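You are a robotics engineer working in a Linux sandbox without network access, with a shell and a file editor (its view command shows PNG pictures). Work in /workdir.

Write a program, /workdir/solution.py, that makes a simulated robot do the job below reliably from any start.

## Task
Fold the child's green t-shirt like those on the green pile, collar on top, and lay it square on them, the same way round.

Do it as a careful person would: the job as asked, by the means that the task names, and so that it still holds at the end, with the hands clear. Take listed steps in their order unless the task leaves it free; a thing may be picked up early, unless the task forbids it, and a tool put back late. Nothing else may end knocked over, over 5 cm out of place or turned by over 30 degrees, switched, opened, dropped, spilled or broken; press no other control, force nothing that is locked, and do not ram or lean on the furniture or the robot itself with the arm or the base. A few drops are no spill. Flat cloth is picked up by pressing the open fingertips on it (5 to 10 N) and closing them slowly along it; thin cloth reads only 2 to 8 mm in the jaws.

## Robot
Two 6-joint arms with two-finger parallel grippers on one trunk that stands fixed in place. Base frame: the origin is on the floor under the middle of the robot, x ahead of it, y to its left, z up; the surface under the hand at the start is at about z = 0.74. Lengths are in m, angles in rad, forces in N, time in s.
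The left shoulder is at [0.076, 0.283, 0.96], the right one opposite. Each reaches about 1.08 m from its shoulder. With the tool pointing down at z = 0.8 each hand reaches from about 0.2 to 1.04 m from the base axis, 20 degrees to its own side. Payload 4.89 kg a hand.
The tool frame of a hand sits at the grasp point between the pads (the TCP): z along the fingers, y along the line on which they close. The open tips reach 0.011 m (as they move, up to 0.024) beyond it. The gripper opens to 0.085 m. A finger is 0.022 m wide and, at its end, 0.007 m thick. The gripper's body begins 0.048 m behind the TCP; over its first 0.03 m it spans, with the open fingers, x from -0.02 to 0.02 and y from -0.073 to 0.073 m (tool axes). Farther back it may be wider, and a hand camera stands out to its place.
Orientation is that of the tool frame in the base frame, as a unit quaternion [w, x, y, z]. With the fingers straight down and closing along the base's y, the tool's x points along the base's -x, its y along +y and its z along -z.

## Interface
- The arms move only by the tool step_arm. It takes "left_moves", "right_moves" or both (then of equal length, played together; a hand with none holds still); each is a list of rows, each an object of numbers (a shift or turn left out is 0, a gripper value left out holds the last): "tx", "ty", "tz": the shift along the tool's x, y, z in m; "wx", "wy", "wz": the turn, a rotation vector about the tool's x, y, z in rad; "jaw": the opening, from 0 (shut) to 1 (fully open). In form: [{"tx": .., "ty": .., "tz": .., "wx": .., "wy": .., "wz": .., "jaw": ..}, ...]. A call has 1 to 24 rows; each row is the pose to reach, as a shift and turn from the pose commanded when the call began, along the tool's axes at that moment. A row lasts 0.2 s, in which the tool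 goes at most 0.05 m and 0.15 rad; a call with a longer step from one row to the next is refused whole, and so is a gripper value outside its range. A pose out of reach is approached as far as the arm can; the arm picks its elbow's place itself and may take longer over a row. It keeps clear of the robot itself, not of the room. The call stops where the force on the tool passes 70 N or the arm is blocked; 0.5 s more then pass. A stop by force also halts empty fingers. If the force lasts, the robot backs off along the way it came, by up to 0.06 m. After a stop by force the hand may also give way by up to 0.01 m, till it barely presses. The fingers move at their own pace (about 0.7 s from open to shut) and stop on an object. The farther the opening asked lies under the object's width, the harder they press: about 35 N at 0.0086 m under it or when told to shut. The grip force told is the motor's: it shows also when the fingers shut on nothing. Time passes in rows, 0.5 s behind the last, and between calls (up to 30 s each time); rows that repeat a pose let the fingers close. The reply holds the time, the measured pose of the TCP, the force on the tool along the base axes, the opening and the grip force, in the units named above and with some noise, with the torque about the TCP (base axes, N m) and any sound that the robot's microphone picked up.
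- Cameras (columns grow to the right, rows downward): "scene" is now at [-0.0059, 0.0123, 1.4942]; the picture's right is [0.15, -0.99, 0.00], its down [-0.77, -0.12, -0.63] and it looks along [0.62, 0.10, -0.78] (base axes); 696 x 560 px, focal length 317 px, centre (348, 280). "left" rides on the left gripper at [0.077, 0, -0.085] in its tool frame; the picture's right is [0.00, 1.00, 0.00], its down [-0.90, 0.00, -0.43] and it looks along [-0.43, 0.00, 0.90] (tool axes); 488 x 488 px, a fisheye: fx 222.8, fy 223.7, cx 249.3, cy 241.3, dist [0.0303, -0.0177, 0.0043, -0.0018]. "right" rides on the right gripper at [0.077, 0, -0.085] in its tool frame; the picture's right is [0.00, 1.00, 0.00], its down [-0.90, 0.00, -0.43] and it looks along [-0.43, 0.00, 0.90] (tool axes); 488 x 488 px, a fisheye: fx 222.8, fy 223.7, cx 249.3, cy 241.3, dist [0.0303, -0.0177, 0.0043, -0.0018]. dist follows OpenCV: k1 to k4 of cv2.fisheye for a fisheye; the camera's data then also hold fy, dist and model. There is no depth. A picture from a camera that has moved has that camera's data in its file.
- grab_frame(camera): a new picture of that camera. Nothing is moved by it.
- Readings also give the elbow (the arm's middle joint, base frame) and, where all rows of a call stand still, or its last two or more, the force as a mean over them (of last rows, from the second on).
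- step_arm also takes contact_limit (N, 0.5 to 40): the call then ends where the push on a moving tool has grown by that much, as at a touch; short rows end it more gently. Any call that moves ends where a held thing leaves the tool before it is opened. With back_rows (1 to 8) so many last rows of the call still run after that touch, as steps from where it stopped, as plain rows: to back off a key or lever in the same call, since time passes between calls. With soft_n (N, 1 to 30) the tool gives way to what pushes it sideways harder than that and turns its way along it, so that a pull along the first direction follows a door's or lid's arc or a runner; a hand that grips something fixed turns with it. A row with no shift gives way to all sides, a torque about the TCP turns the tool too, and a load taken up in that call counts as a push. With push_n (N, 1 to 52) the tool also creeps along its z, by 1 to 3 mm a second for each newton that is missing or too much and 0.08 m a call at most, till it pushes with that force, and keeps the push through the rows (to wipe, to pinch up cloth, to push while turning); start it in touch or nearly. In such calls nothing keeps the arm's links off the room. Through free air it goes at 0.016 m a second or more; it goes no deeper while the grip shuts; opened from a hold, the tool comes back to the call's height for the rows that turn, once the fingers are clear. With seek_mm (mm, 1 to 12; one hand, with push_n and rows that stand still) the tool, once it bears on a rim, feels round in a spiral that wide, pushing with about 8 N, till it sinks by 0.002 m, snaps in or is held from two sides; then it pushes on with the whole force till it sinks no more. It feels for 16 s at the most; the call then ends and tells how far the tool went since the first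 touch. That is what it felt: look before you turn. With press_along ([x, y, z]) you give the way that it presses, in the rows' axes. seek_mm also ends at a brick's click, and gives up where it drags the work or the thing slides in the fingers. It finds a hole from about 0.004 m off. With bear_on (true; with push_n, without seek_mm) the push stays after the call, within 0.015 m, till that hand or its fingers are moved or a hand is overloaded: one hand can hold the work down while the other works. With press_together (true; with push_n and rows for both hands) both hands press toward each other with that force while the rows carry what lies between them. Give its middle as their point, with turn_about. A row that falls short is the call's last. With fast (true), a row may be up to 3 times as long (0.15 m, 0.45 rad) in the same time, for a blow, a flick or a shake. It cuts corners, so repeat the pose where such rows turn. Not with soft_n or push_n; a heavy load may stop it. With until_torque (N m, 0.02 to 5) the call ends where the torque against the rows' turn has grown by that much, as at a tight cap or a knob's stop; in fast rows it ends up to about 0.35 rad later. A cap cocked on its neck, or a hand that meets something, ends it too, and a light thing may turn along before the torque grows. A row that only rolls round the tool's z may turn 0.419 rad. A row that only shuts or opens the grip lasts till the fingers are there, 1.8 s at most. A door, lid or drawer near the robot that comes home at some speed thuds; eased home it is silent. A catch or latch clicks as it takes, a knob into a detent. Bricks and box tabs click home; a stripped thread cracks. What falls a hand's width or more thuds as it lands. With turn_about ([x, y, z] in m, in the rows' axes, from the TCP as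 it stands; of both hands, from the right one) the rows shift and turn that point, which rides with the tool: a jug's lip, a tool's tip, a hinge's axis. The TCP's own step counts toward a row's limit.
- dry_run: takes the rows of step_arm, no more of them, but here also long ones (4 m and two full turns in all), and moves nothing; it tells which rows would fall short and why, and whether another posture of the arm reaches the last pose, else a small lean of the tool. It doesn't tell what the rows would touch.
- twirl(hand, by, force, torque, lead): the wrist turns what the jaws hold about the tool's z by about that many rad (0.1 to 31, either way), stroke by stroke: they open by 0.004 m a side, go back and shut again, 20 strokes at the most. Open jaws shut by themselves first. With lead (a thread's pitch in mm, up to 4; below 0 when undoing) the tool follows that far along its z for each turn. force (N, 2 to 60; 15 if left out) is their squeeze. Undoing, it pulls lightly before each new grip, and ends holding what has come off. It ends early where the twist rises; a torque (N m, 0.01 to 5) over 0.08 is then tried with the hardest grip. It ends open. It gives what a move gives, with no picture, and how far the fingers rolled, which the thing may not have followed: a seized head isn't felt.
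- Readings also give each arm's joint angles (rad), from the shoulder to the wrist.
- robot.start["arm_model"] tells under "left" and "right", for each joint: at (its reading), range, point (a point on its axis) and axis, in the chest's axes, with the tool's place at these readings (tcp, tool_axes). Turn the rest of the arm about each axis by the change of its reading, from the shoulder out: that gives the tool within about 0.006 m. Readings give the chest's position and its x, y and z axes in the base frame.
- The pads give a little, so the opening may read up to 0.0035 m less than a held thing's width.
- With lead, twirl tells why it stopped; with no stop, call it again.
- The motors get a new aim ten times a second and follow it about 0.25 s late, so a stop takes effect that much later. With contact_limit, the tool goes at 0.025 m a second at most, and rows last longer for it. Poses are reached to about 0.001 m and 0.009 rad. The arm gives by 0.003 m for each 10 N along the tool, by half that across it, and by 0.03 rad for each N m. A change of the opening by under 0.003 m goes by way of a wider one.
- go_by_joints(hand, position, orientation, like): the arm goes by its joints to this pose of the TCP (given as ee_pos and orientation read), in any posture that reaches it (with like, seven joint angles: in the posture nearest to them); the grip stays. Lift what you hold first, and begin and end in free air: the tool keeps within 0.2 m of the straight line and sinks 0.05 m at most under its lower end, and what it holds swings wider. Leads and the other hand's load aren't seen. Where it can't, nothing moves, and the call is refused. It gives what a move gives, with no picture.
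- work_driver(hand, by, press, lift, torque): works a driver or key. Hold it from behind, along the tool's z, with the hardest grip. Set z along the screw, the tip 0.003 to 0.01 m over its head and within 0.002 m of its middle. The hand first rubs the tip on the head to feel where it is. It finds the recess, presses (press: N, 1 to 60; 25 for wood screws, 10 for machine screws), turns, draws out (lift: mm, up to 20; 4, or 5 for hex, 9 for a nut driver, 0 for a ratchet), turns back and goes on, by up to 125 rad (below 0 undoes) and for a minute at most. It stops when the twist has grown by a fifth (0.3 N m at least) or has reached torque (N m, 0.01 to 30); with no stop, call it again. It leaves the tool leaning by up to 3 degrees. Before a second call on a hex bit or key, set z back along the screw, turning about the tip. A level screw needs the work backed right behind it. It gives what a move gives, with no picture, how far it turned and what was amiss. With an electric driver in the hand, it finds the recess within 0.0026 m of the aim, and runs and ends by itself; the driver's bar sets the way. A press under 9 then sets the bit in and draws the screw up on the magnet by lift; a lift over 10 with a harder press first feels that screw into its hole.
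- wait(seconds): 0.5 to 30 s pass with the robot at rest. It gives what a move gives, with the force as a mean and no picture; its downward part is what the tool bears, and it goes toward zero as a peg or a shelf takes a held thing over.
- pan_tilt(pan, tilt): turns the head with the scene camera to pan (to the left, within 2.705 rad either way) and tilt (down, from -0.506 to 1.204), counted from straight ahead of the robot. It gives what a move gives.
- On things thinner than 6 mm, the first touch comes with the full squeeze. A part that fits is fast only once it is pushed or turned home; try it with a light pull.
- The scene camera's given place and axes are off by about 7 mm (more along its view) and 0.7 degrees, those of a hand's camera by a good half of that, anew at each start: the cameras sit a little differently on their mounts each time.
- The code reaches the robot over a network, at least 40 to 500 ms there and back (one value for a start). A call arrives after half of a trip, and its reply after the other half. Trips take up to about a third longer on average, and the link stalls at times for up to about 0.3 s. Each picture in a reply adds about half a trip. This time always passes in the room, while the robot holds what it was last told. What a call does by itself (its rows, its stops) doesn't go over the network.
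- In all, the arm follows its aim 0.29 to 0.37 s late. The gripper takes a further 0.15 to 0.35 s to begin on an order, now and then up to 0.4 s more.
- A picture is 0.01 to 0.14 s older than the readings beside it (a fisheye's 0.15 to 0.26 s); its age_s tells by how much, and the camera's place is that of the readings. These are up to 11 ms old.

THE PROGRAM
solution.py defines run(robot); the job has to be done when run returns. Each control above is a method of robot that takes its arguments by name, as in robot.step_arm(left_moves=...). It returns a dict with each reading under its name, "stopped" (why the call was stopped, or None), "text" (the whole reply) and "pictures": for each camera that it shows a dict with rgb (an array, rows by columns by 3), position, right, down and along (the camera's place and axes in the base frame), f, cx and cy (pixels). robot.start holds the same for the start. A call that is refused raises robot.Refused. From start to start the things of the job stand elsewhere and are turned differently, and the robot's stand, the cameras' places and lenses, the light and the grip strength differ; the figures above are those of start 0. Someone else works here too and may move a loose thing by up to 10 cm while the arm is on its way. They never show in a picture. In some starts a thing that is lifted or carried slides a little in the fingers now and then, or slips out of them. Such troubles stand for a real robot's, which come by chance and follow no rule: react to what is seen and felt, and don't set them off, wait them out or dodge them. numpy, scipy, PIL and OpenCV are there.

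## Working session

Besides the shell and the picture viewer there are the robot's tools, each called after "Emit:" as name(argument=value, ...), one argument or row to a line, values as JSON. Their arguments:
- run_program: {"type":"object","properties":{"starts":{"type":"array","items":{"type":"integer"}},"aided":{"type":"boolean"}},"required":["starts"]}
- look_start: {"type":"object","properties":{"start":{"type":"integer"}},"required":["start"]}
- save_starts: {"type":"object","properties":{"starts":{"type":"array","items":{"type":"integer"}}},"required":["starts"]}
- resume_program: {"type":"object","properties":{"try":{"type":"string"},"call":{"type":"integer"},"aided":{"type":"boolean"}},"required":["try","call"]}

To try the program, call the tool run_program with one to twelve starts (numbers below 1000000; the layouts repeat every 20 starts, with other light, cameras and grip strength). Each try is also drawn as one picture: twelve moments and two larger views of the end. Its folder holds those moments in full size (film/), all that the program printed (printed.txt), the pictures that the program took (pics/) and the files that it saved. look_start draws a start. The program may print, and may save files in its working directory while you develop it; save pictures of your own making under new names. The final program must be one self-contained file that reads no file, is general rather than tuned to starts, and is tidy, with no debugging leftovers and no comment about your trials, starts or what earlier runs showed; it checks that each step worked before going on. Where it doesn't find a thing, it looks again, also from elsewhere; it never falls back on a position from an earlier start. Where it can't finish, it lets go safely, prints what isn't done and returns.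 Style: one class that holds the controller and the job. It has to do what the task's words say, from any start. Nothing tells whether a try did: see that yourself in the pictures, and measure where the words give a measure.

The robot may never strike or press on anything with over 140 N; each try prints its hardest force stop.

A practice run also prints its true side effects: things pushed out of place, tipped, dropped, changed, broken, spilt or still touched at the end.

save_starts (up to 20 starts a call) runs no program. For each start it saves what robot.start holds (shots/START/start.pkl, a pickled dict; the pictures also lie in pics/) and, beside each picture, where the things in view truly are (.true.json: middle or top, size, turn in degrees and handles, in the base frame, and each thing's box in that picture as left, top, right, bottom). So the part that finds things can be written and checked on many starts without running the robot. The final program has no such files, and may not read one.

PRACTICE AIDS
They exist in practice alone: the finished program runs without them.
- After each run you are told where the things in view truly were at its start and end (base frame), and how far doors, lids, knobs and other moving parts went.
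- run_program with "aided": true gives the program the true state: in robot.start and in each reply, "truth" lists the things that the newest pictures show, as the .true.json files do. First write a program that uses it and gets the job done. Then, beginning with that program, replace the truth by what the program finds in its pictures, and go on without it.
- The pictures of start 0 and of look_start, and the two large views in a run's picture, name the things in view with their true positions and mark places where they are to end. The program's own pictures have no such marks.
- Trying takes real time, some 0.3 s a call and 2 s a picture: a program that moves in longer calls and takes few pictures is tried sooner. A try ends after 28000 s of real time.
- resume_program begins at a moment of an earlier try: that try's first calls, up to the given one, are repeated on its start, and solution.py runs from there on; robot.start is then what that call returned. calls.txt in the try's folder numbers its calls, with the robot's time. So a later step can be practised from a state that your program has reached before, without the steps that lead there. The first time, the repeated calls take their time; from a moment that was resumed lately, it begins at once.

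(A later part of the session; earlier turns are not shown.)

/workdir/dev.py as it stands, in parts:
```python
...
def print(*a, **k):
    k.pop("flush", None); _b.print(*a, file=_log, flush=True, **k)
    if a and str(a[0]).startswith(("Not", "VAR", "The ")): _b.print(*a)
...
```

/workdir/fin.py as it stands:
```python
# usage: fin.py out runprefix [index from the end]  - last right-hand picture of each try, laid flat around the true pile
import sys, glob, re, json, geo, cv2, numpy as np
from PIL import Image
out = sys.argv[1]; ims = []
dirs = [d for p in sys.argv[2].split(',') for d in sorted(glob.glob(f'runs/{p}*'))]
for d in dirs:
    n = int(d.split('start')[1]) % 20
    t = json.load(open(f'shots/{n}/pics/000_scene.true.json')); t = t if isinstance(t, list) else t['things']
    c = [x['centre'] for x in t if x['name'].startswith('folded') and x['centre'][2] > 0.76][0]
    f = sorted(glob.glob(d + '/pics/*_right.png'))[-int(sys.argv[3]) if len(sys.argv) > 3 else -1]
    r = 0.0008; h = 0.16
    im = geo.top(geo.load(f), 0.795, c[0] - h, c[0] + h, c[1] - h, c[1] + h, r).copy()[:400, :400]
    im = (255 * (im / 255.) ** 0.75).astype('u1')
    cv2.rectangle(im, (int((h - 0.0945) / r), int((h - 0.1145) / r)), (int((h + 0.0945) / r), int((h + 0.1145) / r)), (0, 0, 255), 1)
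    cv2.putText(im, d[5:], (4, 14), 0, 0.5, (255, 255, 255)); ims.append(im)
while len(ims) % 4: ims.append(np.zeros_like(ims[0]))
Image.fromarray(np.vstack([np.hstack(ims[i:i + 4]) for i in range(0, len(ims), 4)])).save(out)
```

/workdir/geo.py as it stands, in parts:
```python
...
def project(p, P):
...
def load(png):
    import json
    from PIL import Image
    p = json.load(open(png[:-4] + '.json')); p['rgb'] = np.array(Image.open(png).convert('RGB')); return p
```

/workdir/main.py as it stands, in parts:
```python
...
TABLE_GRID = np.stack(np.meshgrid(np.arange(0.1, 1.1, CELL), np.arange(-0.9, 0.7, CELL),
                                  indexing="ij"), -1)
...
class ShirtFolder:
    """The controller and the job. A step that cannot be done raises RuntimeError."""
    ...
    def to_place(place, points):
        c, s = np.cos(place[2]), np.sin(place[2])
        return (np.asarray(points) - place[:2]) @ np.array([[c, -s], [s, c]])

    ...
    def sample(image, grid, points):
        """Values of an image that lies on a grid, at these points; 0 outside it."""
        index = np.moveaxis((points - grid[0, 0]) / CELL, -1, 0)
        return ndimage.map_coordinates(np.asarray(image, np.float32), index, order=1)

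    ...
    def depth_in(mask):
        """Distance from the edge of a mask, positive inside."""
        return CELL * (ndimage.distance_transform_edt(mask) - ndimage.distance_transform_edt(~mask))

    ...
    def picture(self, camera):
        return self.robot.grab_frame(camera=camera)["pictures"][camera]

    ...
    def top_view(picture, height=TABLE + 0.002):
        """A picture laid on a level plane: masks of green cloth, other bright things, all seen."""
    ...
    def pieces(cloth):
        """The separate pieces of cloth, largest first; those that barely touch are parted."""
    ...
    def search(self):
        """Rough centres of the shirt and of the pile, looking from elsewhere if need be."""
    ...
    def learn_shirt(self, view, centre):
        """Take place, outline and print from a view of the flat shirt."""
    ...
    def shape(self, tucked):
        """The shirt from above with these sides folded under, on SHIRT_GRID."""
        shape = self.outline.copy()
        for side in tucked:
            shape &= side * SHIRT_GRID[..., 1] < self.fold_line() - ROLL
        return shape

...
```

Emit:
run_program(
  starts=[200,201,202,203,204,205,206,207,208,209,210,211],
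)

```text
start 200: the program ran to its end; ended at 94 s after 55 calls; force stops 0; side effects: none; picture: runs/019_start200/film.png
truly, at the start (base frame, m): green t-shirt middle [0.639, 0.088, 0.742], its own corners (two of the hem, then the upper outer ends) [[0.382, 0.212, 0.742], [0.44, -0.116, 0.742], [0.795, -0.141, 0.743], [0.708, 0.356, 0.743]], the middle of its top edge [0.839, 0.123, 0.742], 100% lying open; folded green t-shirt middle [0.5, -0.35, 0.771], turned -89.0 degrees; folded green t-shirt middle [0.51, -0.346, 0.75], turned -91.0 degrees; short divider middle [0.62, 0.648, 0.761], turned 0.0 degrees
truly, at the end (base frame, m): green t-shirt middle [0.5, -0.348, 0.801], its own corners (two of the hem, then the upper outer ends) [[0.585, -0.297, 0.784], [0.569, -0.365, 0.789], [0.541, -0.313, 0.809], [0.554, -0.357, 0.795]], the middle of its top edge [0.595, -0.348, 0.785], 24% lying open; folded green t-shirt middle [0.5, -0.35, 0.771], turned -89.0 degrees; folded green t-shirt middle [0.51, -0.346, 0.75], turned -91.0 degrees

start 201: the program ran to its end; ended at 100 s after 55 calls; force stops 0; side effects: none; picture: runs/019_start201/film.png
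truly, at the start (base frame, m): green t-shirt middle [0.51, -0.017, 0.742], its own corners (two of the hem, then the upper outer ends) [[0.303, 0.18, 0.742], [0.258, -0.15, 0.742], [0.589, -0.282, 0.743], [0.658, 0.218, 0.743]], the middle of its top edge [0.711, -0.044, 0.742], 100% lying open; folded green t-shirt middle [0.4, -0.45, 0.771], turned -89.0 degrees; folded green t-shirt middle [0.41, -0.446, 0.75], turned -91.0 degrees
truly, at the end (base frame, m): green t-shirt middle [0.39, -0.449, 0.801], its own corners (two of the hem, then the upper outer ends) [[0.475, -0.383, 0.785], [0.48, -0.453, 0.793], [0.433, -0.43, 0.804], [0.43, -0.487, 0.804]], the middle of its top edge [0.489, -0.452, 0.786], 23% lying open; folded green t-shirt middle [0.4, -0.45, 0.771], turned -89.0 degrees; folded green t-shirt middle [0.41, -0.446, 0.75], turned -91.0 degrees

start 202: the program ran to its end; ended at 87 s after 53 calls; force stops 0; side effects: none; picture: runs/019_start202/film.png
truly, at the start (base frame, m): green t-shirt middle [0.554, -0.041, 0.742], its own corners (two of the hem, then the upper outer ends) [[0.317, 0.118, 0.742], [0.329, -0.215, 0.742], [0.678, -0.289, 0.743], [0.66, 0.216, 0.743]], the middle of its top edge [0.757, -0.033, 0.742], 100% lying open; folded green t-shirt middle [0.4, -0.5, 0.771], turned -89.0 degrees; folded green t-shirt middle [0.41, -0.495, 0.75], turned -91.0 degrees
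truly, at the end (base frame, m): green t-shirt middle [0.551, -0.051, 0.749], its own corners (two of the hem, then the upper outer ends) [[0.342, -0.043, 0.742], [0.349, -0.098, 0.741], [0.658, -0.021, 0.745], [0.658, -0.043, 0.741]], the middle of its top edge [0.732, -0.032, 0.75], 45% lying open; folded green t-shirt middle [0.4, -0.5, 0.771], turned -89.0 degrees; folded green t-shirt middle [0.41, -0.495, 0.75], turned -91.0 degrees
Not done: the shirt is rumpled

start 203: the program ran to its end; ended at 95 s after 55 calls; force stops 0; side effects: none; picture: runs/019_start203/film.png
truly, at the start (base frame, m): green t-shirt middle [0.547, 0.035, 0.742], its own corners (two of the hem, then the upper outer ends) [[0.325, 0.213, 0.742], [0.307, -0.119, 0.742], [0.648, -0.223, 0.743], [0.675, 0.28, 0.743]], the middle of its top edge [0.75, 0.024, 0.742], 100% lying open; folded green t-shirt middle [0.4, -0.4, 0.771], turned -89.0 degrees; folded green t-shirt middle [0.41, -0.396, 0.75], turned -91.0 degrees
truly, at the end (base frame, m): green t-shirt middle [0.386, -0.403, 0.799], its own corners (two of the hem, then the upper outer ends) [[0.477, -0.367, 0.787], [0.488, -0.434, 0.789], [0.429, -0.376, 0.803], [0.428, -0.425, 0.792]], the middle of its top edge [0.488, -0.404, 0.784], 25% lying open; folded green t-shirt middle [0.4, -0.4, 0.771], turned -89.0 degrees; folded green t-shirt middle [0.41, -0.396, 0.75], turned -91.0 degrees

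start 204: the program ran to its end; ended at 106 s after 55 calls; force stops 0; side effects: none; picture: runs/019_start204/film.png
truly, at the start (base frame, m): green t-shirt middle [0.613, -0.026, 0.742], its own corners (two of the hem, then the upper outer ends) [[0.374, 0.129, 0.742], [0.39, -0.204, 0.742], [0.739, -0.273, 0.743], [0.716, 0.231, 0.743]], the middle of its top edge [0.816, -0.017, 0.742], 100% lying open; folded green t-shirt middle [0.45, -0.45, 0.771], turned -89.0 degrees; folded green t-shirt middle [0.46, -0.445, 0.75], turned -91.0 degrees; short divider middle [0.57, 0.548, 0.761], turned 0.0 degrees
truly, at the end (base frame, m): green t-shirt middle [0.453, -0.445, 0.8], its own corners (two of the hem, then the upper outer ends) [[0.537, -0.388, 0.796], [0.531, -0.499, 0.797], [0.509, -0.44, 0.812], [0.489, -0.452, 0.787]], the middle of its top edge [0.547, -0.449, 0.783], 25% lying open; folded green t-shirt middle [0.45, -0.449, 0.771], turned -89.0 degrees; folded green t-shirt middle [0.46, -0.445, 0.75], turned -91.0 degrees

start 205: the program ran to its end; ended at 100 s after 56 calls; force stops 0; side effects: none; picture: runs/019_start205/film.png
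truly, at the start (base frame, m): green t-shirt middle [0.587, 0.008, 0.742], its own corners (two of the hem, then the upper outer ends) [[0.347, 0.163, 0.742], [0.364, -0.17, 0.742], [0.714, -0.238, 0.743], [0.689, 0.266, 0.743]], the middle of its top edge [0.79, 0.019, 0.742], 100% lying open; folded green t-shirt middle [0.5, -0.45, 0.771], turned -89.0 degrees; folded green t-shirt middle [0.51, -0.446, 0.75], turned -91.0 degrees; short divider middle [0.62, 0.548, 0.761], turned 0.0 degrees
truly, at the end (base frame, m): green t-shirt middle [0.497, -0.451, 0.8], its own corners (two of the hem, then the upper outer ends) [[0.58, -0.409, 0.788], [0.599, -0.478, 0.785], [0.542, -0.419, 0.804], [0.537, -0.444, 0.788]], the middle of its top edge [0.593, -0.457, 0.786], 24% lying open; folded green t-shirt middle [0.5, -0.45, 0.771], turned -89.0 degrees; folded green t-shirt middle [0.51, -0.446, 0.75], turned -91.0 degrees

start 206: the program ran to its end; ended at 88 s after 55 calls; force stops 0; side effects: none; picture: runs/019_start206/film.png
truly, at the start (base frame, m): green t-shirt middle [0.508, 0.068, 0.742], its own corners (two of the hem, then the upper outer ends) [[0.255, 0.199, 0.742], [0.305, -0.131, 0.742], [0.651, -0.163, 0.741], [0.585, 0.334, 0.742]], the middle of its top edge [0.709, 0.097, 0.742], 100% lying open; folded green t-shirt middle [0.4, -0.4, 0.771], turned -89.0 degrees; folded green t-shirt middle [0.41, -0.396, 0.75], turned -91.0 degrees; short divider middle [0.52, 0.598, 0.761], turned 0.0 degrees; divider holder middle [0.52, 0.62, 0.747], turned 0.0 degrees; long divider middle [0.52, 0.645, 0.761], turned 0.0 degrees
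truly, at the end (base frame, m): green t-shirt middle [0.39, -0.402, 0.798], its own corners (two of the hem, then the upper outer ends) [[0.489, -0.359, 0.789], [0.493, -0.454, 0.787], [0.444, -0.37, 0.803], [0.428, -0.41, 0.787]], the middle of its top edge [0.486, -0.408, 0.783], 25% lying open; folded green t-shirt middle [0.4, -0.4, 0.771], turned -89.0 degrees; folded green t-shirt middle [0.41, -0.396, 0.75], turned -91.0 degrees

start 207: the program ran to its end; ended at 95 s after 59 calls; force stops 0; side effects: none; picture: runs/019_start207/film.png
truly, at the start (base frame, m): green t-shirt middle [0.609, 0.144, 0.742], its own corners (two of the hem, then the upper outer ends) [[0.398, 0.336, 0.742], [0.36, 0.005, 0.742], [0.694, -0.119, 0.743], [0.752, 0.382, 0.743]], the middle of its top edge [0.811, 0.121, 0.742], 100% lying open; folded green t-shirt middle [0.45, -0.3, 0.771], turned -89.0 degrees; folded green t-shirt middle [0.46, -0.296, 0.75], turned -91.0 degrees; short divider middle [0.57, 0.698, 0.761], turned 0.0 degrees; divider holder middle [0.57, 0.72, 0.747], turned 0.0 degrees
truly, at the end (base frame, m): green t-shirt middle [0.434, -0.302, 0.801], its own corners (two of the hem, then the upper outer ends) [[0.526, -0.286, 0.786], [0.532, -0.332, 0.791], [0.495, -0.281, 0.809], [0.467, -0.321, 0.8]], the middle of its top edge [0.534, -0.303, 0.802], 23% lying open; folded green t-shirt middle [0.45, -0.3, 0.771], turned -89.0 degrees; folded green t-shirt middle [0.46, -0.296, 0.75], turned -91.0 degrees

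start 208: the program ran to its end; ended at 93 s after 55 calls; force stops 0; side effects: none; picture: runs/019_start208/film.png
truly, at the start (base frame, m): green t-shirt middle [0.53, 0.006, 0.742], its own corners (two of the hem, then the upper outer ends) [[0.303, 0.178, 0.742], [0.295, -0.155, 0.742], [0.639, -0.249, 0.743], [0.651, 0.255, 0.743]], the middle of its top edge [0.733, 0.001, 0.742], 100% lying open; folded green t-shirt middle [0.45, -0.4, 0.771], turned -89.0 degrees; folded green t-shirt middle [0.46, -0.396, 0.75], turned -91.0 degrees; short divider middle [0.57, 0.598, 0.761], turned 0.0 degrees; divider holder middle [0.57, 0.62, 0.747], turned 0.0 degrees; long divider middle [0.57, 0.645, 0.761], turned 0.0 degrees
truly, at the end (base frame, m): green t-shirt middle [0.454, -0.396, 0.8], its own corners (two of the hem, then the upper outer ends) [[0.545, -0.369, 0.791], [0.514, -0.44, 0.804], [0.487, -0.374, 0.804], [0.484, -0.423, 0.81]], the middle of its top edge [0.549, -0.39, 0.789], 23% lying open; folded green t-shirt middle [0.45, -0.4, 0.771], turned -89.0 degrees; folded green t-shirt middle [0.46, -0.396, 0.75], turned -91.0 degrees

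start 209: the program ran to its end; ended at 98 s after 55 calls; force stops 0; side effects: none; picture: runs/019_start209/film.png
truly, at the start (base frame, m): green t-shirt middle [0.535, -0.001, 0.742], its own corners (two of the hem, then the upper outer ends) [[0.33, 0.197, 0.742], [0.282, -0.132, 0.742], [0.612, -0.267, 0.743], [0.685, 0.232, 0.743]], the middle of its top edge [0.736, -0.03, 0.742], 100% lying open; folded green t-shirt middle [0.4, -0.45, 0.771], turned -89.0 degrees; folded green t-shirt middle [0.41, -0.446, 0.75], turned -91.0 degrees; short divider middle [0.52, 0.548, 0.761], turned 0.0 degrees; divider holder middle [0.52, 0.57, 0.747], turned 0.0 degrees; long divider middle [0.52, 0.595, 0.761], turned 0.0 degrees
truly, at the end (base frame, m): green t-shirt middle [0.39, -0.445, 0.8], its own corners (two of the hem, then the upper outer ends) [[0.49, -0.401, 0.785], [0.481, -0.493, 0.792], [0.439, -0.422, 0.806], [0.429, -0.446, 0.8]], the middle of its top edge [0.495, -0.44, 0.786], 24% lying open; folded green t-shirt middle [0.4, -0.45, 0.771], turned -89.0 degrees; folded green t-shirt middle [0.41, -0.446, 0.75], turned -91.0 degrees

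start 210: the program ran to its end; ended at 101 s after 55 calls; force stops 0; side effects: none; picture: runs/019_start210/film.png
truly, at the start (base frame, m): green t-shirt middle [0.642, 0.077, 0.742], its own corners (two of the hem, then the upper outer ends) [[0.385, 0.2, 0.742], [0.444, -0.128, 0.742], [0.8, -0.151, 0.743], [0.71, 0.346, 0.743]], the middle of its top edge [0.842, 0.113, 0.742], 100% lying open; folded green t-shirt middle [0.5, -0.35, 0.771], turned -89.0 degrees; folded green t-shirt middle [0.51, -0.346, 0.75], turned -91.0 degrees
truly, at the end (base frame, m): green t-shirt middle [0.497, -0.343, 0.798], its own corners (two of the hem, then the upper outer ends) [[0.594, -0.299, 0.789], [0.575, -0.418, 0.799], [0.525, -0.314, 0.801], [0.533, -0.364, 0.787]], the middle of its top edge [0.597, -0.326, 0.788], 25% lying open; folded green t-shirt middle [0.5, -0.35, 0.771], turned -89.0 degrees; folded green t-shirt middle [0.51, -0.346, 0.75], turned -91.0 degrees

start 211: the program ran to its end; ended at 96 s after 55 calls; force stops 0; side effects: none; picture: runs/019_start211/film.png
truly, at the start (base frame, m): green t-shirt middle [0.473, 0.063, 0.742], its own corners (two of the hem, then the upper outer ends) [[0.279, 0.272, 0.742], [0.213, -0.054, 0.742], [0.535, -0.207, 0.743], [0.636, 0.287, 0.743]], the middle of its top edge [0.672, 0.022, 0.742], 100% lying open; folded green t-shirt middle [0.35, -0.4, 0.771], turned -89.0 degrees; folded green t-shirt middle [0.36, -0.396, 0.75], turned -91.0 degrees; short divider middle [0.47, 0.598, 0.761], turned 0.0 degrees
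truly, at the end (base frame, m): green t-shirt middle [0.336, -0.394, 0.799], its own corners (two of the hem, then the upper outer ends) [[0.431, -0.373, 0.786], [0.415, -0.436, 0.79], [0.381, -0.356, 0.806], [0.364, -0.409, 0.796]], the middle of its top edge [0.44, -0.389, 0.793], 25% lying open; folded green t-shirt middle [0.35, -0.4, 0.771], turned -89.0 degrees; folded green t-shirt middle [0.36, -0.396, 0.75], turned -91.0 degrees
```

```bash
cd /workdir && cut -c1-260 runs/019_start202/log.txt | tail -50; python fin.py /tmp/f19.png 019
```

```text
   #34 step t=58.0 real=558  | l [0.55  0.005 0.772] Fz0.2 w0.0471 g0 | r [ 0.552 -0.114  0.769] Fz1.2 w0.0473 g0 
   #35 step t=59.8 real=588  | l [0.551 0.004 0.766] Fz7.9 w0.0478 g1 | r [ 0.553 -0.114  0.766] Fz6.3 w0.0478 g1 
   #36 pic left
   #37 pic right
<< shirt_still_there -> False
   #38 step t=62.0 real=678  | l [0.551 0.004 0.769] Fz6.6 w0.0234 g1 | r [ 0.553 -0.113  0.769] Fz5.9 w0.0248 g2 
   #39 step t=64.5 real=716  | l [0.55  0.024 0.864] Fz0.7 w0.0252 g0 | r [ 0.552 -0.093  0.864] Fz0.4 w0.0255 g0 
<< pinch -> False
<< stack -> False shirt [ 0.3202 -0.0678  0.0369] {1, -1} pile [ 0.396 -0.502 -0.   ] [0.212 0.18 ] 0.7744379029922263
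>> survey []
   #40 dry every row is in reach
   #41 step t=68.1 real=723  | l [ 0.619 -0.058  1.114] Fz0.6 w0.0850 g0 | r [ 0.473 -0.502  1.035] Fz0.3 w0.0855 g0 
   #42 pic left
<< fit -> [ 0.3116 -0.0629  0.0475]
<< misfit -> 0.06496
<< fit -> [ 0.3117 -0.0645  0.0264]
<< misfit -> 0.031692
<< fit -> [ 0.3122 -0.0739  0.0565]
<< misfit -> 0.032667999999999996
<< fit -> [ 0.3119 -0.0665  0.0279]
<< misfit -> 0.00058
   #43 pic right
<< fit -> [ 0.396 -0.502 -0.   ]
<< survey -> True shirt [ 0.3119 -0.0665  0.0279] {1, -1} pile [ 0.396 -0.502 -0.   ] [0.212 0.18 ] 0.7744379029922263
>> stack []
   #44 step t=74.7 real=763  | l [0.54  0.001 0.77 ] Fz0.7 w0.0466 g0 | r [ 0.541 -0.112  0.768] Fz0.8 w0.0473 g1 
   #45 step t=76.4 real=805  | l [0.54  0.001 0.767] Fz7.6 w0.0472 g1 | r [ 0.542 -0.113  0.767] Fz6.5 w0.0473 g0 
   #46 pic left
   #47 pic right
<< shirt_still_there -> False
   #48 step t=78.6 real=874  | l [0.54 0.   0.77] Fz5.3 w0.0247 g0 | r [ 0.542 -0.112  0.769] Fz5.2 w0.0241 g2 
   #49 step t=81.1 real=895  | l [0.539 0.022 0.866] Fz-0.1 w0.0247 g0 | r [ 0.542 -0.092  0.864] Fz-0.3 w0.0257 g0 
<< pinch -> False
<< stack -> False shirt [ 0.3119 -0.0665  0.0279] {1, -1} pile [ 0.396 -0.502 -0.   ] [0.212 0.18 ] 0.7744379029922263
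>> survey []
   #50 dry every row is in reach
   #51 step t=84.7 real=899  | l [ 0.613 -0.059  1.113] Fz0.1 w0.0853 g0 | r [ 0.473 -0.5    1.035] Fz-0.5 w0.0848 g0 
   #52 pic left
<< fit -> [ 0.3019 -0.0627  0.0484]
<< misfit -> 0.068656
<< fit -> [ 0.3022 -0.0654  0.032 ]
<< misfit -> 0.035072
<< fit -> [ 0.3026 -0.0739  0.0548]
<< misfit -> 0.035836
<< fit -> [ 0.3025 -0.0685  0.0359]
<< misfit -> 0.003564
   #53 pic right
<< fit -> [ 0.396 -0.502 -0.   ]
<< survey -> False shirt [ 0.3025 -0.0685  0.0359] {1, -1} pile [ 0.396 -0.502 -0.   ] [0.212 0.18 ] 0.7744379029922263
Not done: the shirt is rumpled
```

View /workdir/runs/019_start202/film.png

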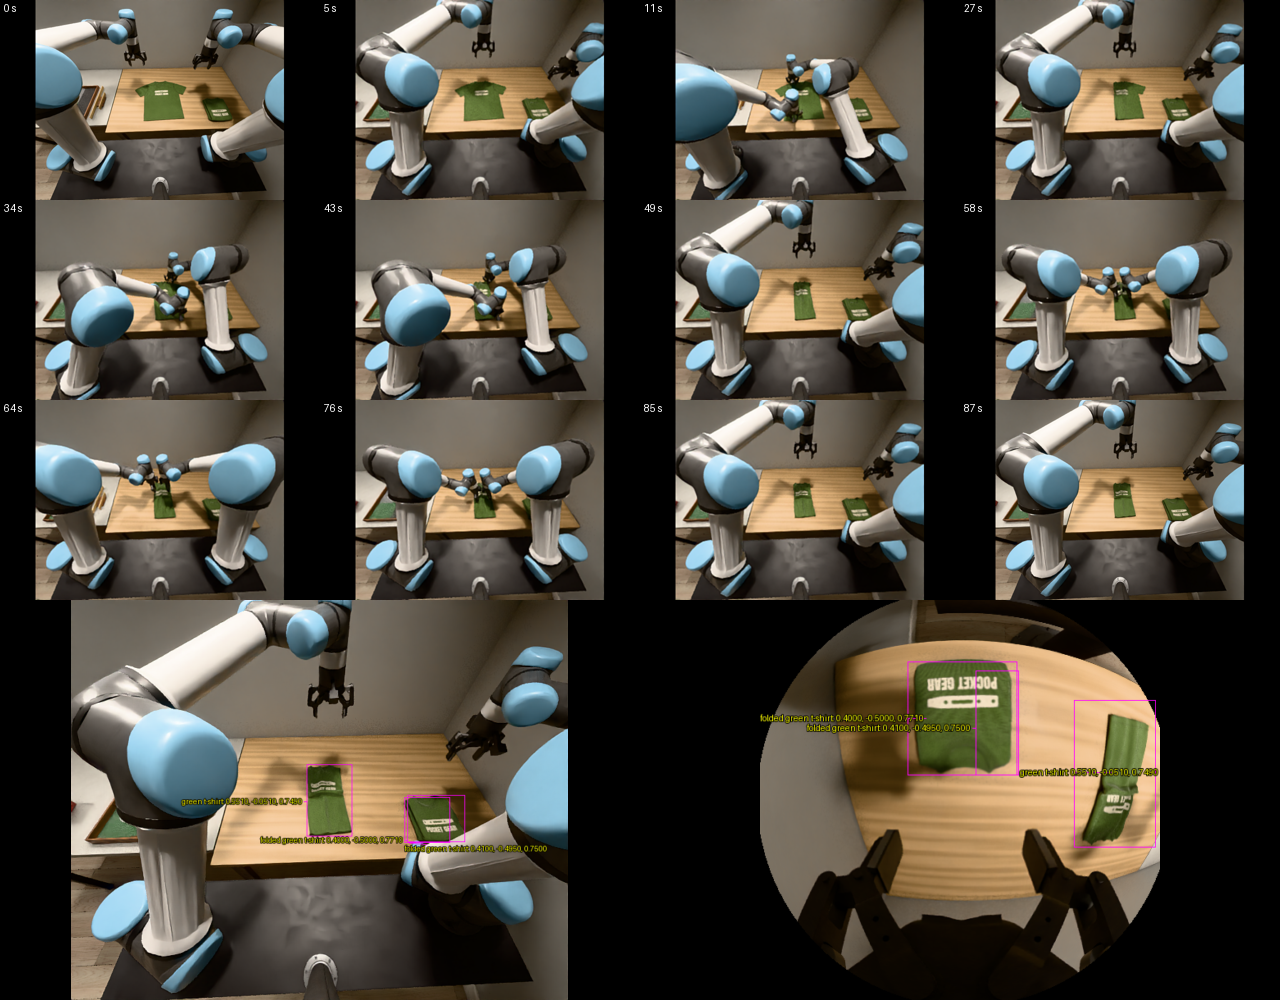

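```bash
cd /workdir && ls runs/019_start202/pics | head -60; cat geo.py | head -40; grep -n "survey ->\|first_look ->" runs/019_start202/log.txt
```

```text
000_left.json
000_left.png
000_right.json
000_right.png
000_scene.json
000_scene.png
003_left.json
003_left.png
004_right.json
004_right.png
007_right.json
007_right.png
013_left.json
013_left.png
014_right.json
014_right.png
023_left.json
023_left.png
024_right.json
024_right.png
029_left.json
029_left.png
030_right.json
030_right.png
039_left.json
039_left.png
040_right.json
040_right.png
044_left.json
044_left.png
045_right.json
045_right.png
051_left.json
051_left.png
052_right.json
052_right.png
057_left.json
057_left.png
058_right.json
058_right.png
064_left.json
064_left.png
065_right.json
065_right.png
import numpy as np, cv2
def project(p, P):
    d = P - np.asarray(p['position'])
    x, y, z = d @ np.asarray(p['right']), d @ np.asarray(p['down']), d @ np.asarray(p['along'])
    if p.get('model') == 'fisheye':
        r = np.hypot(x, y) + 1e-12
        th = np.arctan2(r, z); k = p['dist']
        td = th * (1 + k[0]*th**2 + k[1]*th**4 + k[2]*th**6 + k[3]*th**8)
        u, v = p['cx'] + p['f']*td*x/r, p['cy'] + p['fy']*td*y/r
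        bad = th > 1.2
    else:
        u, v = p['cx'] + p['f']*x/z, p['cy'] + p['f']*y/z
        bad = z < 0.01
    return np.where(bad, -99, u), np.where(bad, -99, v)
def top(p, z=0.742, x0=0.25, x1=1.0, y0=-0.65, y1=0.5, res=0.001):
    xs = np.arange(x1, x0, -res); ys = np.arange(y1, y0, -res)
    X, Y = np.meshgrid(xs, ys, indexing='ij')
    u, v = project(p, np.stack([X, Y, np.full_like(X, z)], -1))
    return cv2.remap(np.ascontiguousarray(p['rgb']), u.astype('f4'), v.astype('f4'), cv2.INTER_CUBIC)
def load(png):
    import json
    from PIL import Image
    p = json.load(open(png[:-4] + '.json')); p['rgb'] = np.array(Image.open(png).convert('RGB')); return p
11:<< first_look -> None shirt [ 0.3227 -0.0597  0.0345] set() pile [ 0.396 -0.502  0.   ] [0.212 0.18 ] 0.7744379029922263
39:<< survey -> True shirt [ 0.3228 -0.0646  0.048 ] {1} pile [ 0.396 -0.502 -0.   ] [0.212 0.18 ] 0.7744379029922263
67:<< survey -> True shirt [ 0.3202 -0.0678  0.0369] {1, -1} pile [ 0.396 -0.502 -0.   ] [0.212 0.18 ] 0.7744379029922263
92:<< survey -> True shirt [ 0.3119 -0.0665  0.0279] {1, -1} pile [ 0.396 -0.502 -0.   ] [0.212 0.18 ] 0.7744379029922263
117:<< survey -> False shirt [ 0.3025 -0.0685  0.0359] {1, -1} pile [ 0.396 -0.502 -0.   ] [0.212 0.18 ] 0.7744379029922263
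```

View /tmp/f19.png

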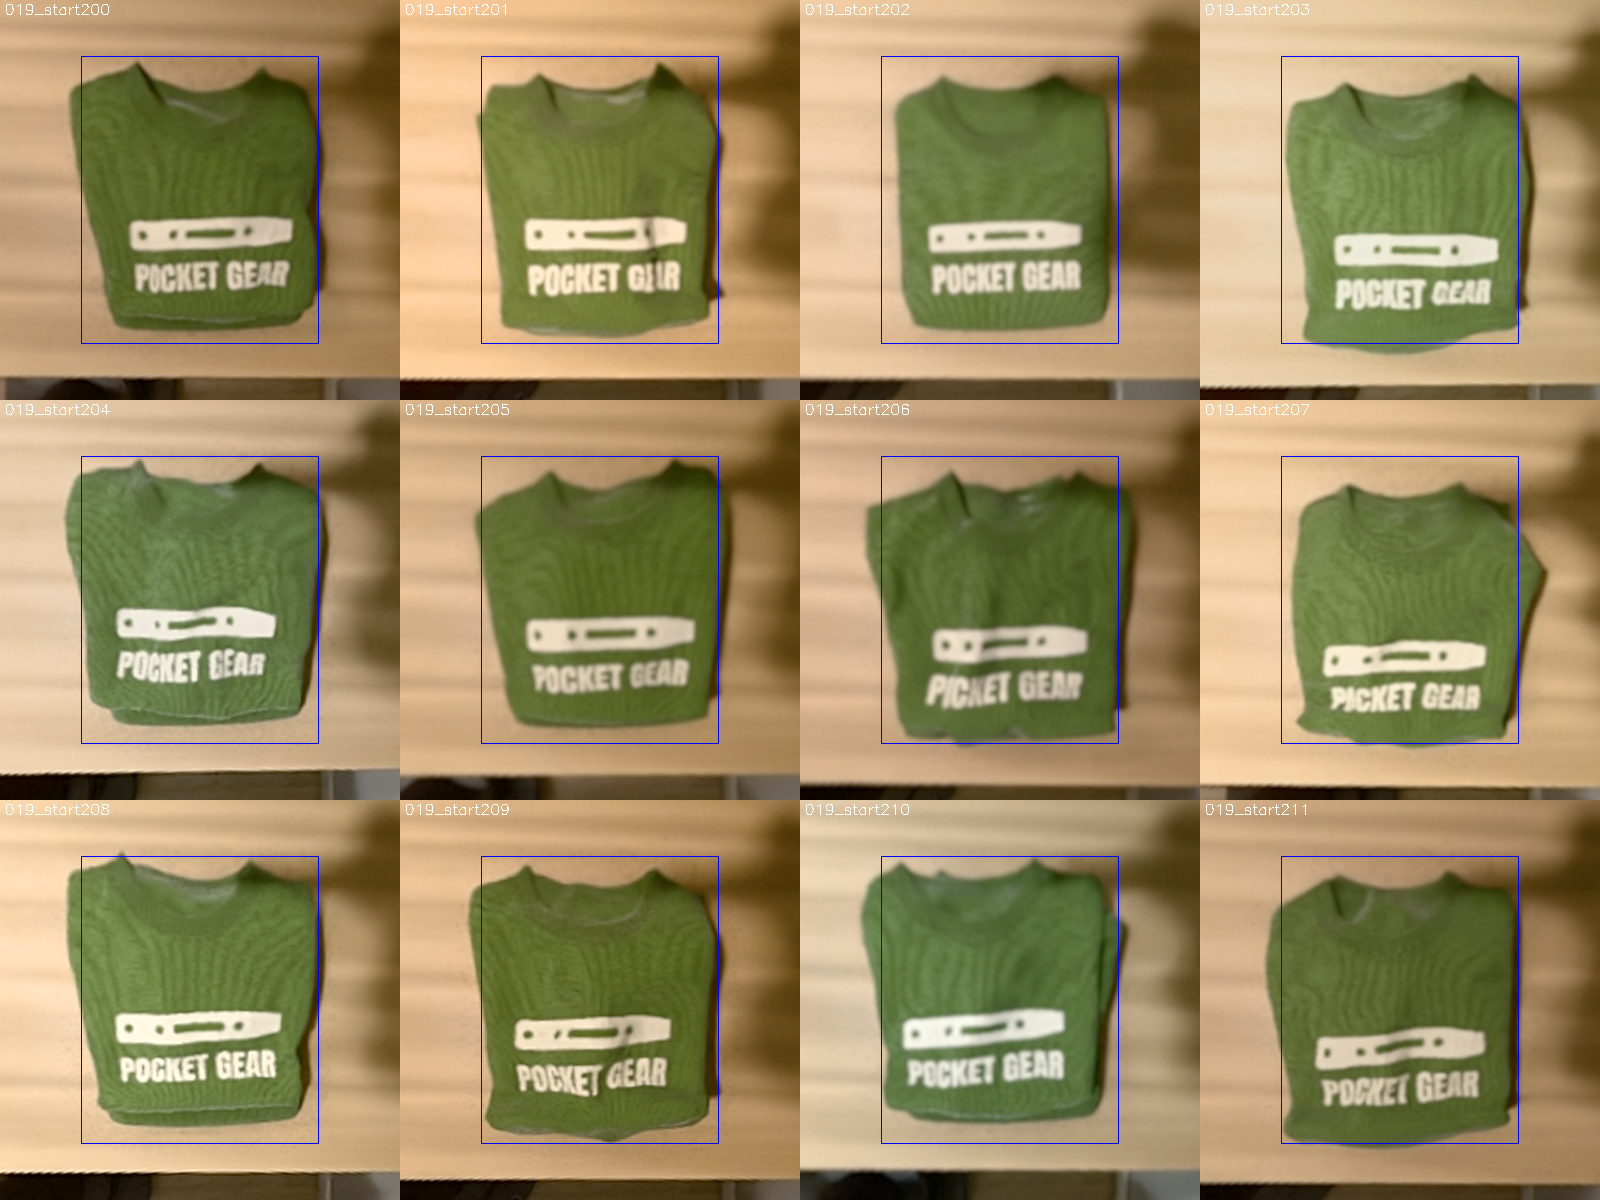

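```bash
cd /workdir && cat > replay.py <<'EOF'
# offline replay of shirt_still_there on logged runs
import sys, glob, re, numpy as np, geo, importlib, cv2
from PIL import Image
import main as M
from multiprocessing import Pool
class R: start = {}
def arr(s): return np.array([float(x) for x in s.split()])
def cases(d):
    L = open(d + '/log.txt').read().split('\n')
    pics = sorted(glob.glob(d + '/pics/*.png')); pics = [p for p in pics if '/000_' not in p]
    k = 0; st = None; recent = {}; first = None; out = []
    for l in L:
        if re.match(r'\s+#\d+ pic', l):
            cam = l.split()[-1]; recent[cam] = pics[k]; assert cam in pics[k]; k += 1
        if l.startswith('<< learn_shirt -> True'): first = recent['left']
        m = re.search(r'shirt \[(.*?)\] (set\(\)|\{.*?\}) pile \[(.*?)\] \[(.*?)\] (\S+)', l)
        if m: st = (arr(m[1]), eval(m[2]), arr(m[3]), arr(m[4]), float(m[5]))
        if l.startswith('<< shirt_still_there'): out.append((d, first, st, dict(recent), l.split()[-1]))
    return out
def make(c):
    d, first, st, recent, res = c
    f = M.ShirtFolder(R)
    v = f.top_view(geo.load(first)); pc = f.pieces(v['cloth'])[0]
    assert f.learn_shirt(v, M.TABLE_GRID[pc].mean(0))
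    f.shirt, f.tucked, f.pile, f.pile_size, f.pile_top = st
    f.picture = lambda h: geo.load(recent[h])
    return f
def maps(self):
    depth = self.depth_in(self.shape(self.tucked))
    plain = self.depth_in(self.motif) < -0.03
    G = M.TABLE_GRID
    off_pile = np.any(np.abs(self.to_place(self.pile, G)) > self.pile_size / 2 + 0.02, -1)
    res = []
    for hand in M.HANDS:
        view = self.top_view(self.picture(hand)); eye = view['eye']
        near = np.linalg.norm(G - eye[:2], axis=-1) < 0.27
        hidden = [self.sample(depth + 1, M.SHIRT_GRID, self.to_place(self.shirt, eye[:2] + (G - eye[:2]) * (1 - rise / (eye[2] - M.TABLE)))) - 1 for rise in (0, 0.012, 0.024)]
        add = view['cloth'] & near & off_pile & (np.max(hidden, 0) < -0.012)
        gone = view['other'] & near & (self.sample(depth * plain, M.SHIRT_GRID, self.to_place(self.shirt, G)) > 0.015)
        res.append((add, gone, view, self.sample(depth, M.SHIRT_GRID, self.to_place(self.shirt, G))))
    return res
def one(c):
    f = make(c); r = maps(f)
    return c[0], len(c[2][1]), c[4], [(int(a.sum()), int(g.sum())) for a, g, _, _ in r]
if __name__ == '__main__':
    cs = [c for p in sys.argv[1].split(',') for d in sorted(glob.glob(f'runs/{p}*')) for c in cases(d)]
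    for r in Pool(4).map(one, cs):
        if sum(map(sum, r[3])) > 10: print(r)
    print(len(cs), 'limit', 0.0006 / M.CELL ** 2)
EOF
nproc; time python replay.py 016,018,019
python - <<'EOF'
import sys; sys.path.insert(0,'/workdir')
import os; os.chdir('/workdir')
from replay import *
c = cases('runs/019_start202')[2]; f = make(c); ims=[]
for h,(a,g,v,dep) in zip(M.HANDS, maps(f)):
    p = geo.load(c[3][h]); u,w = geo.project(p, np.dstack([M.TABLE_GRID, np.full(a.shape, 0.742)]))
    im = cv2.remap(p['rgb'], u.astype('f4'), w.astype('f4'), cv2.INTER_LINEAR).copy()
    im[np.abs(dep)<0.0025] = np.where((dep!=0)[np.abs(dep)<0.0025][:,None], (0,0,255), im[np.abs(dep)<0.0025]); im[a]=(255,0,0); im[g]=(255,0,255)
    im = im[80:370, 280:570][::-1, ::-1]
    ims += [np.vstack([cv2.resize(im,(488,488)), p['rgb']])]
Image.fromarray(np.hstack(ims)).save('/tmp/a.png')
EOF
```

```text
2
('runs/016_start122', 2, 'True', [(0, 18), (0, 30)])
('runs/016_start124', 0, 'True', [(0, 0), (0, 69)])
('runs/016_start124', 2, 'True', [(0, 0), (0, 62)])
('runs/016_start126', 2, 'True', [(0, 103), (0, 0)])
('runs/016_start127', 0, 'True', [(0, 0), (0, 19)])
('runs/016_start127', 1, 'True', [(0, 0), (0, 81)])
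('runs/016_start127', 2, 'True', [(0, 21), (0, 2)])
('runs/016_start137', 2, 'True', [(0, 3), (0, 48)])
('runs/018_start140', 2, 'True', [(0, 0), (252, 71)])
('runs/018_start148', 2, 'True', [(0, 0), (16, 0)])
('runs/018_start156', 0, 'True', [(0, 0), (38, 0)])
('runs/018_start156', 2, 'True', [(18, 121), (0, 0)])
('runs/019_start200', 0, 'True', [(0, 0), (0, 14)])
('runs/019_start202', 2, 'False', [(266, 21), (0, 0)])
('runs/019_start202', 2, 'False', [(319, 26), (0, 0)])
('runs/019_start204', 0, 'True', [(0, 0), (0, 106)])
('runs/019_start204', 1, 'True', [(0, 0), (0, 43)])
('runs/019_start204', 2, 'True', [(0, 2), (0, 10)])
('runs/019_start206', 2, 'True', [(0, 66), (0, 0)])
('runs/019_start210', 0, 'True', [(0, 0), (14, 94)])
('runs/019_start210', 2, 'True', [(0, 0), (0, 72)])
109 limit 150.0
real	0m42.612s
user	1m19.453s
sys	0m4.113s
```

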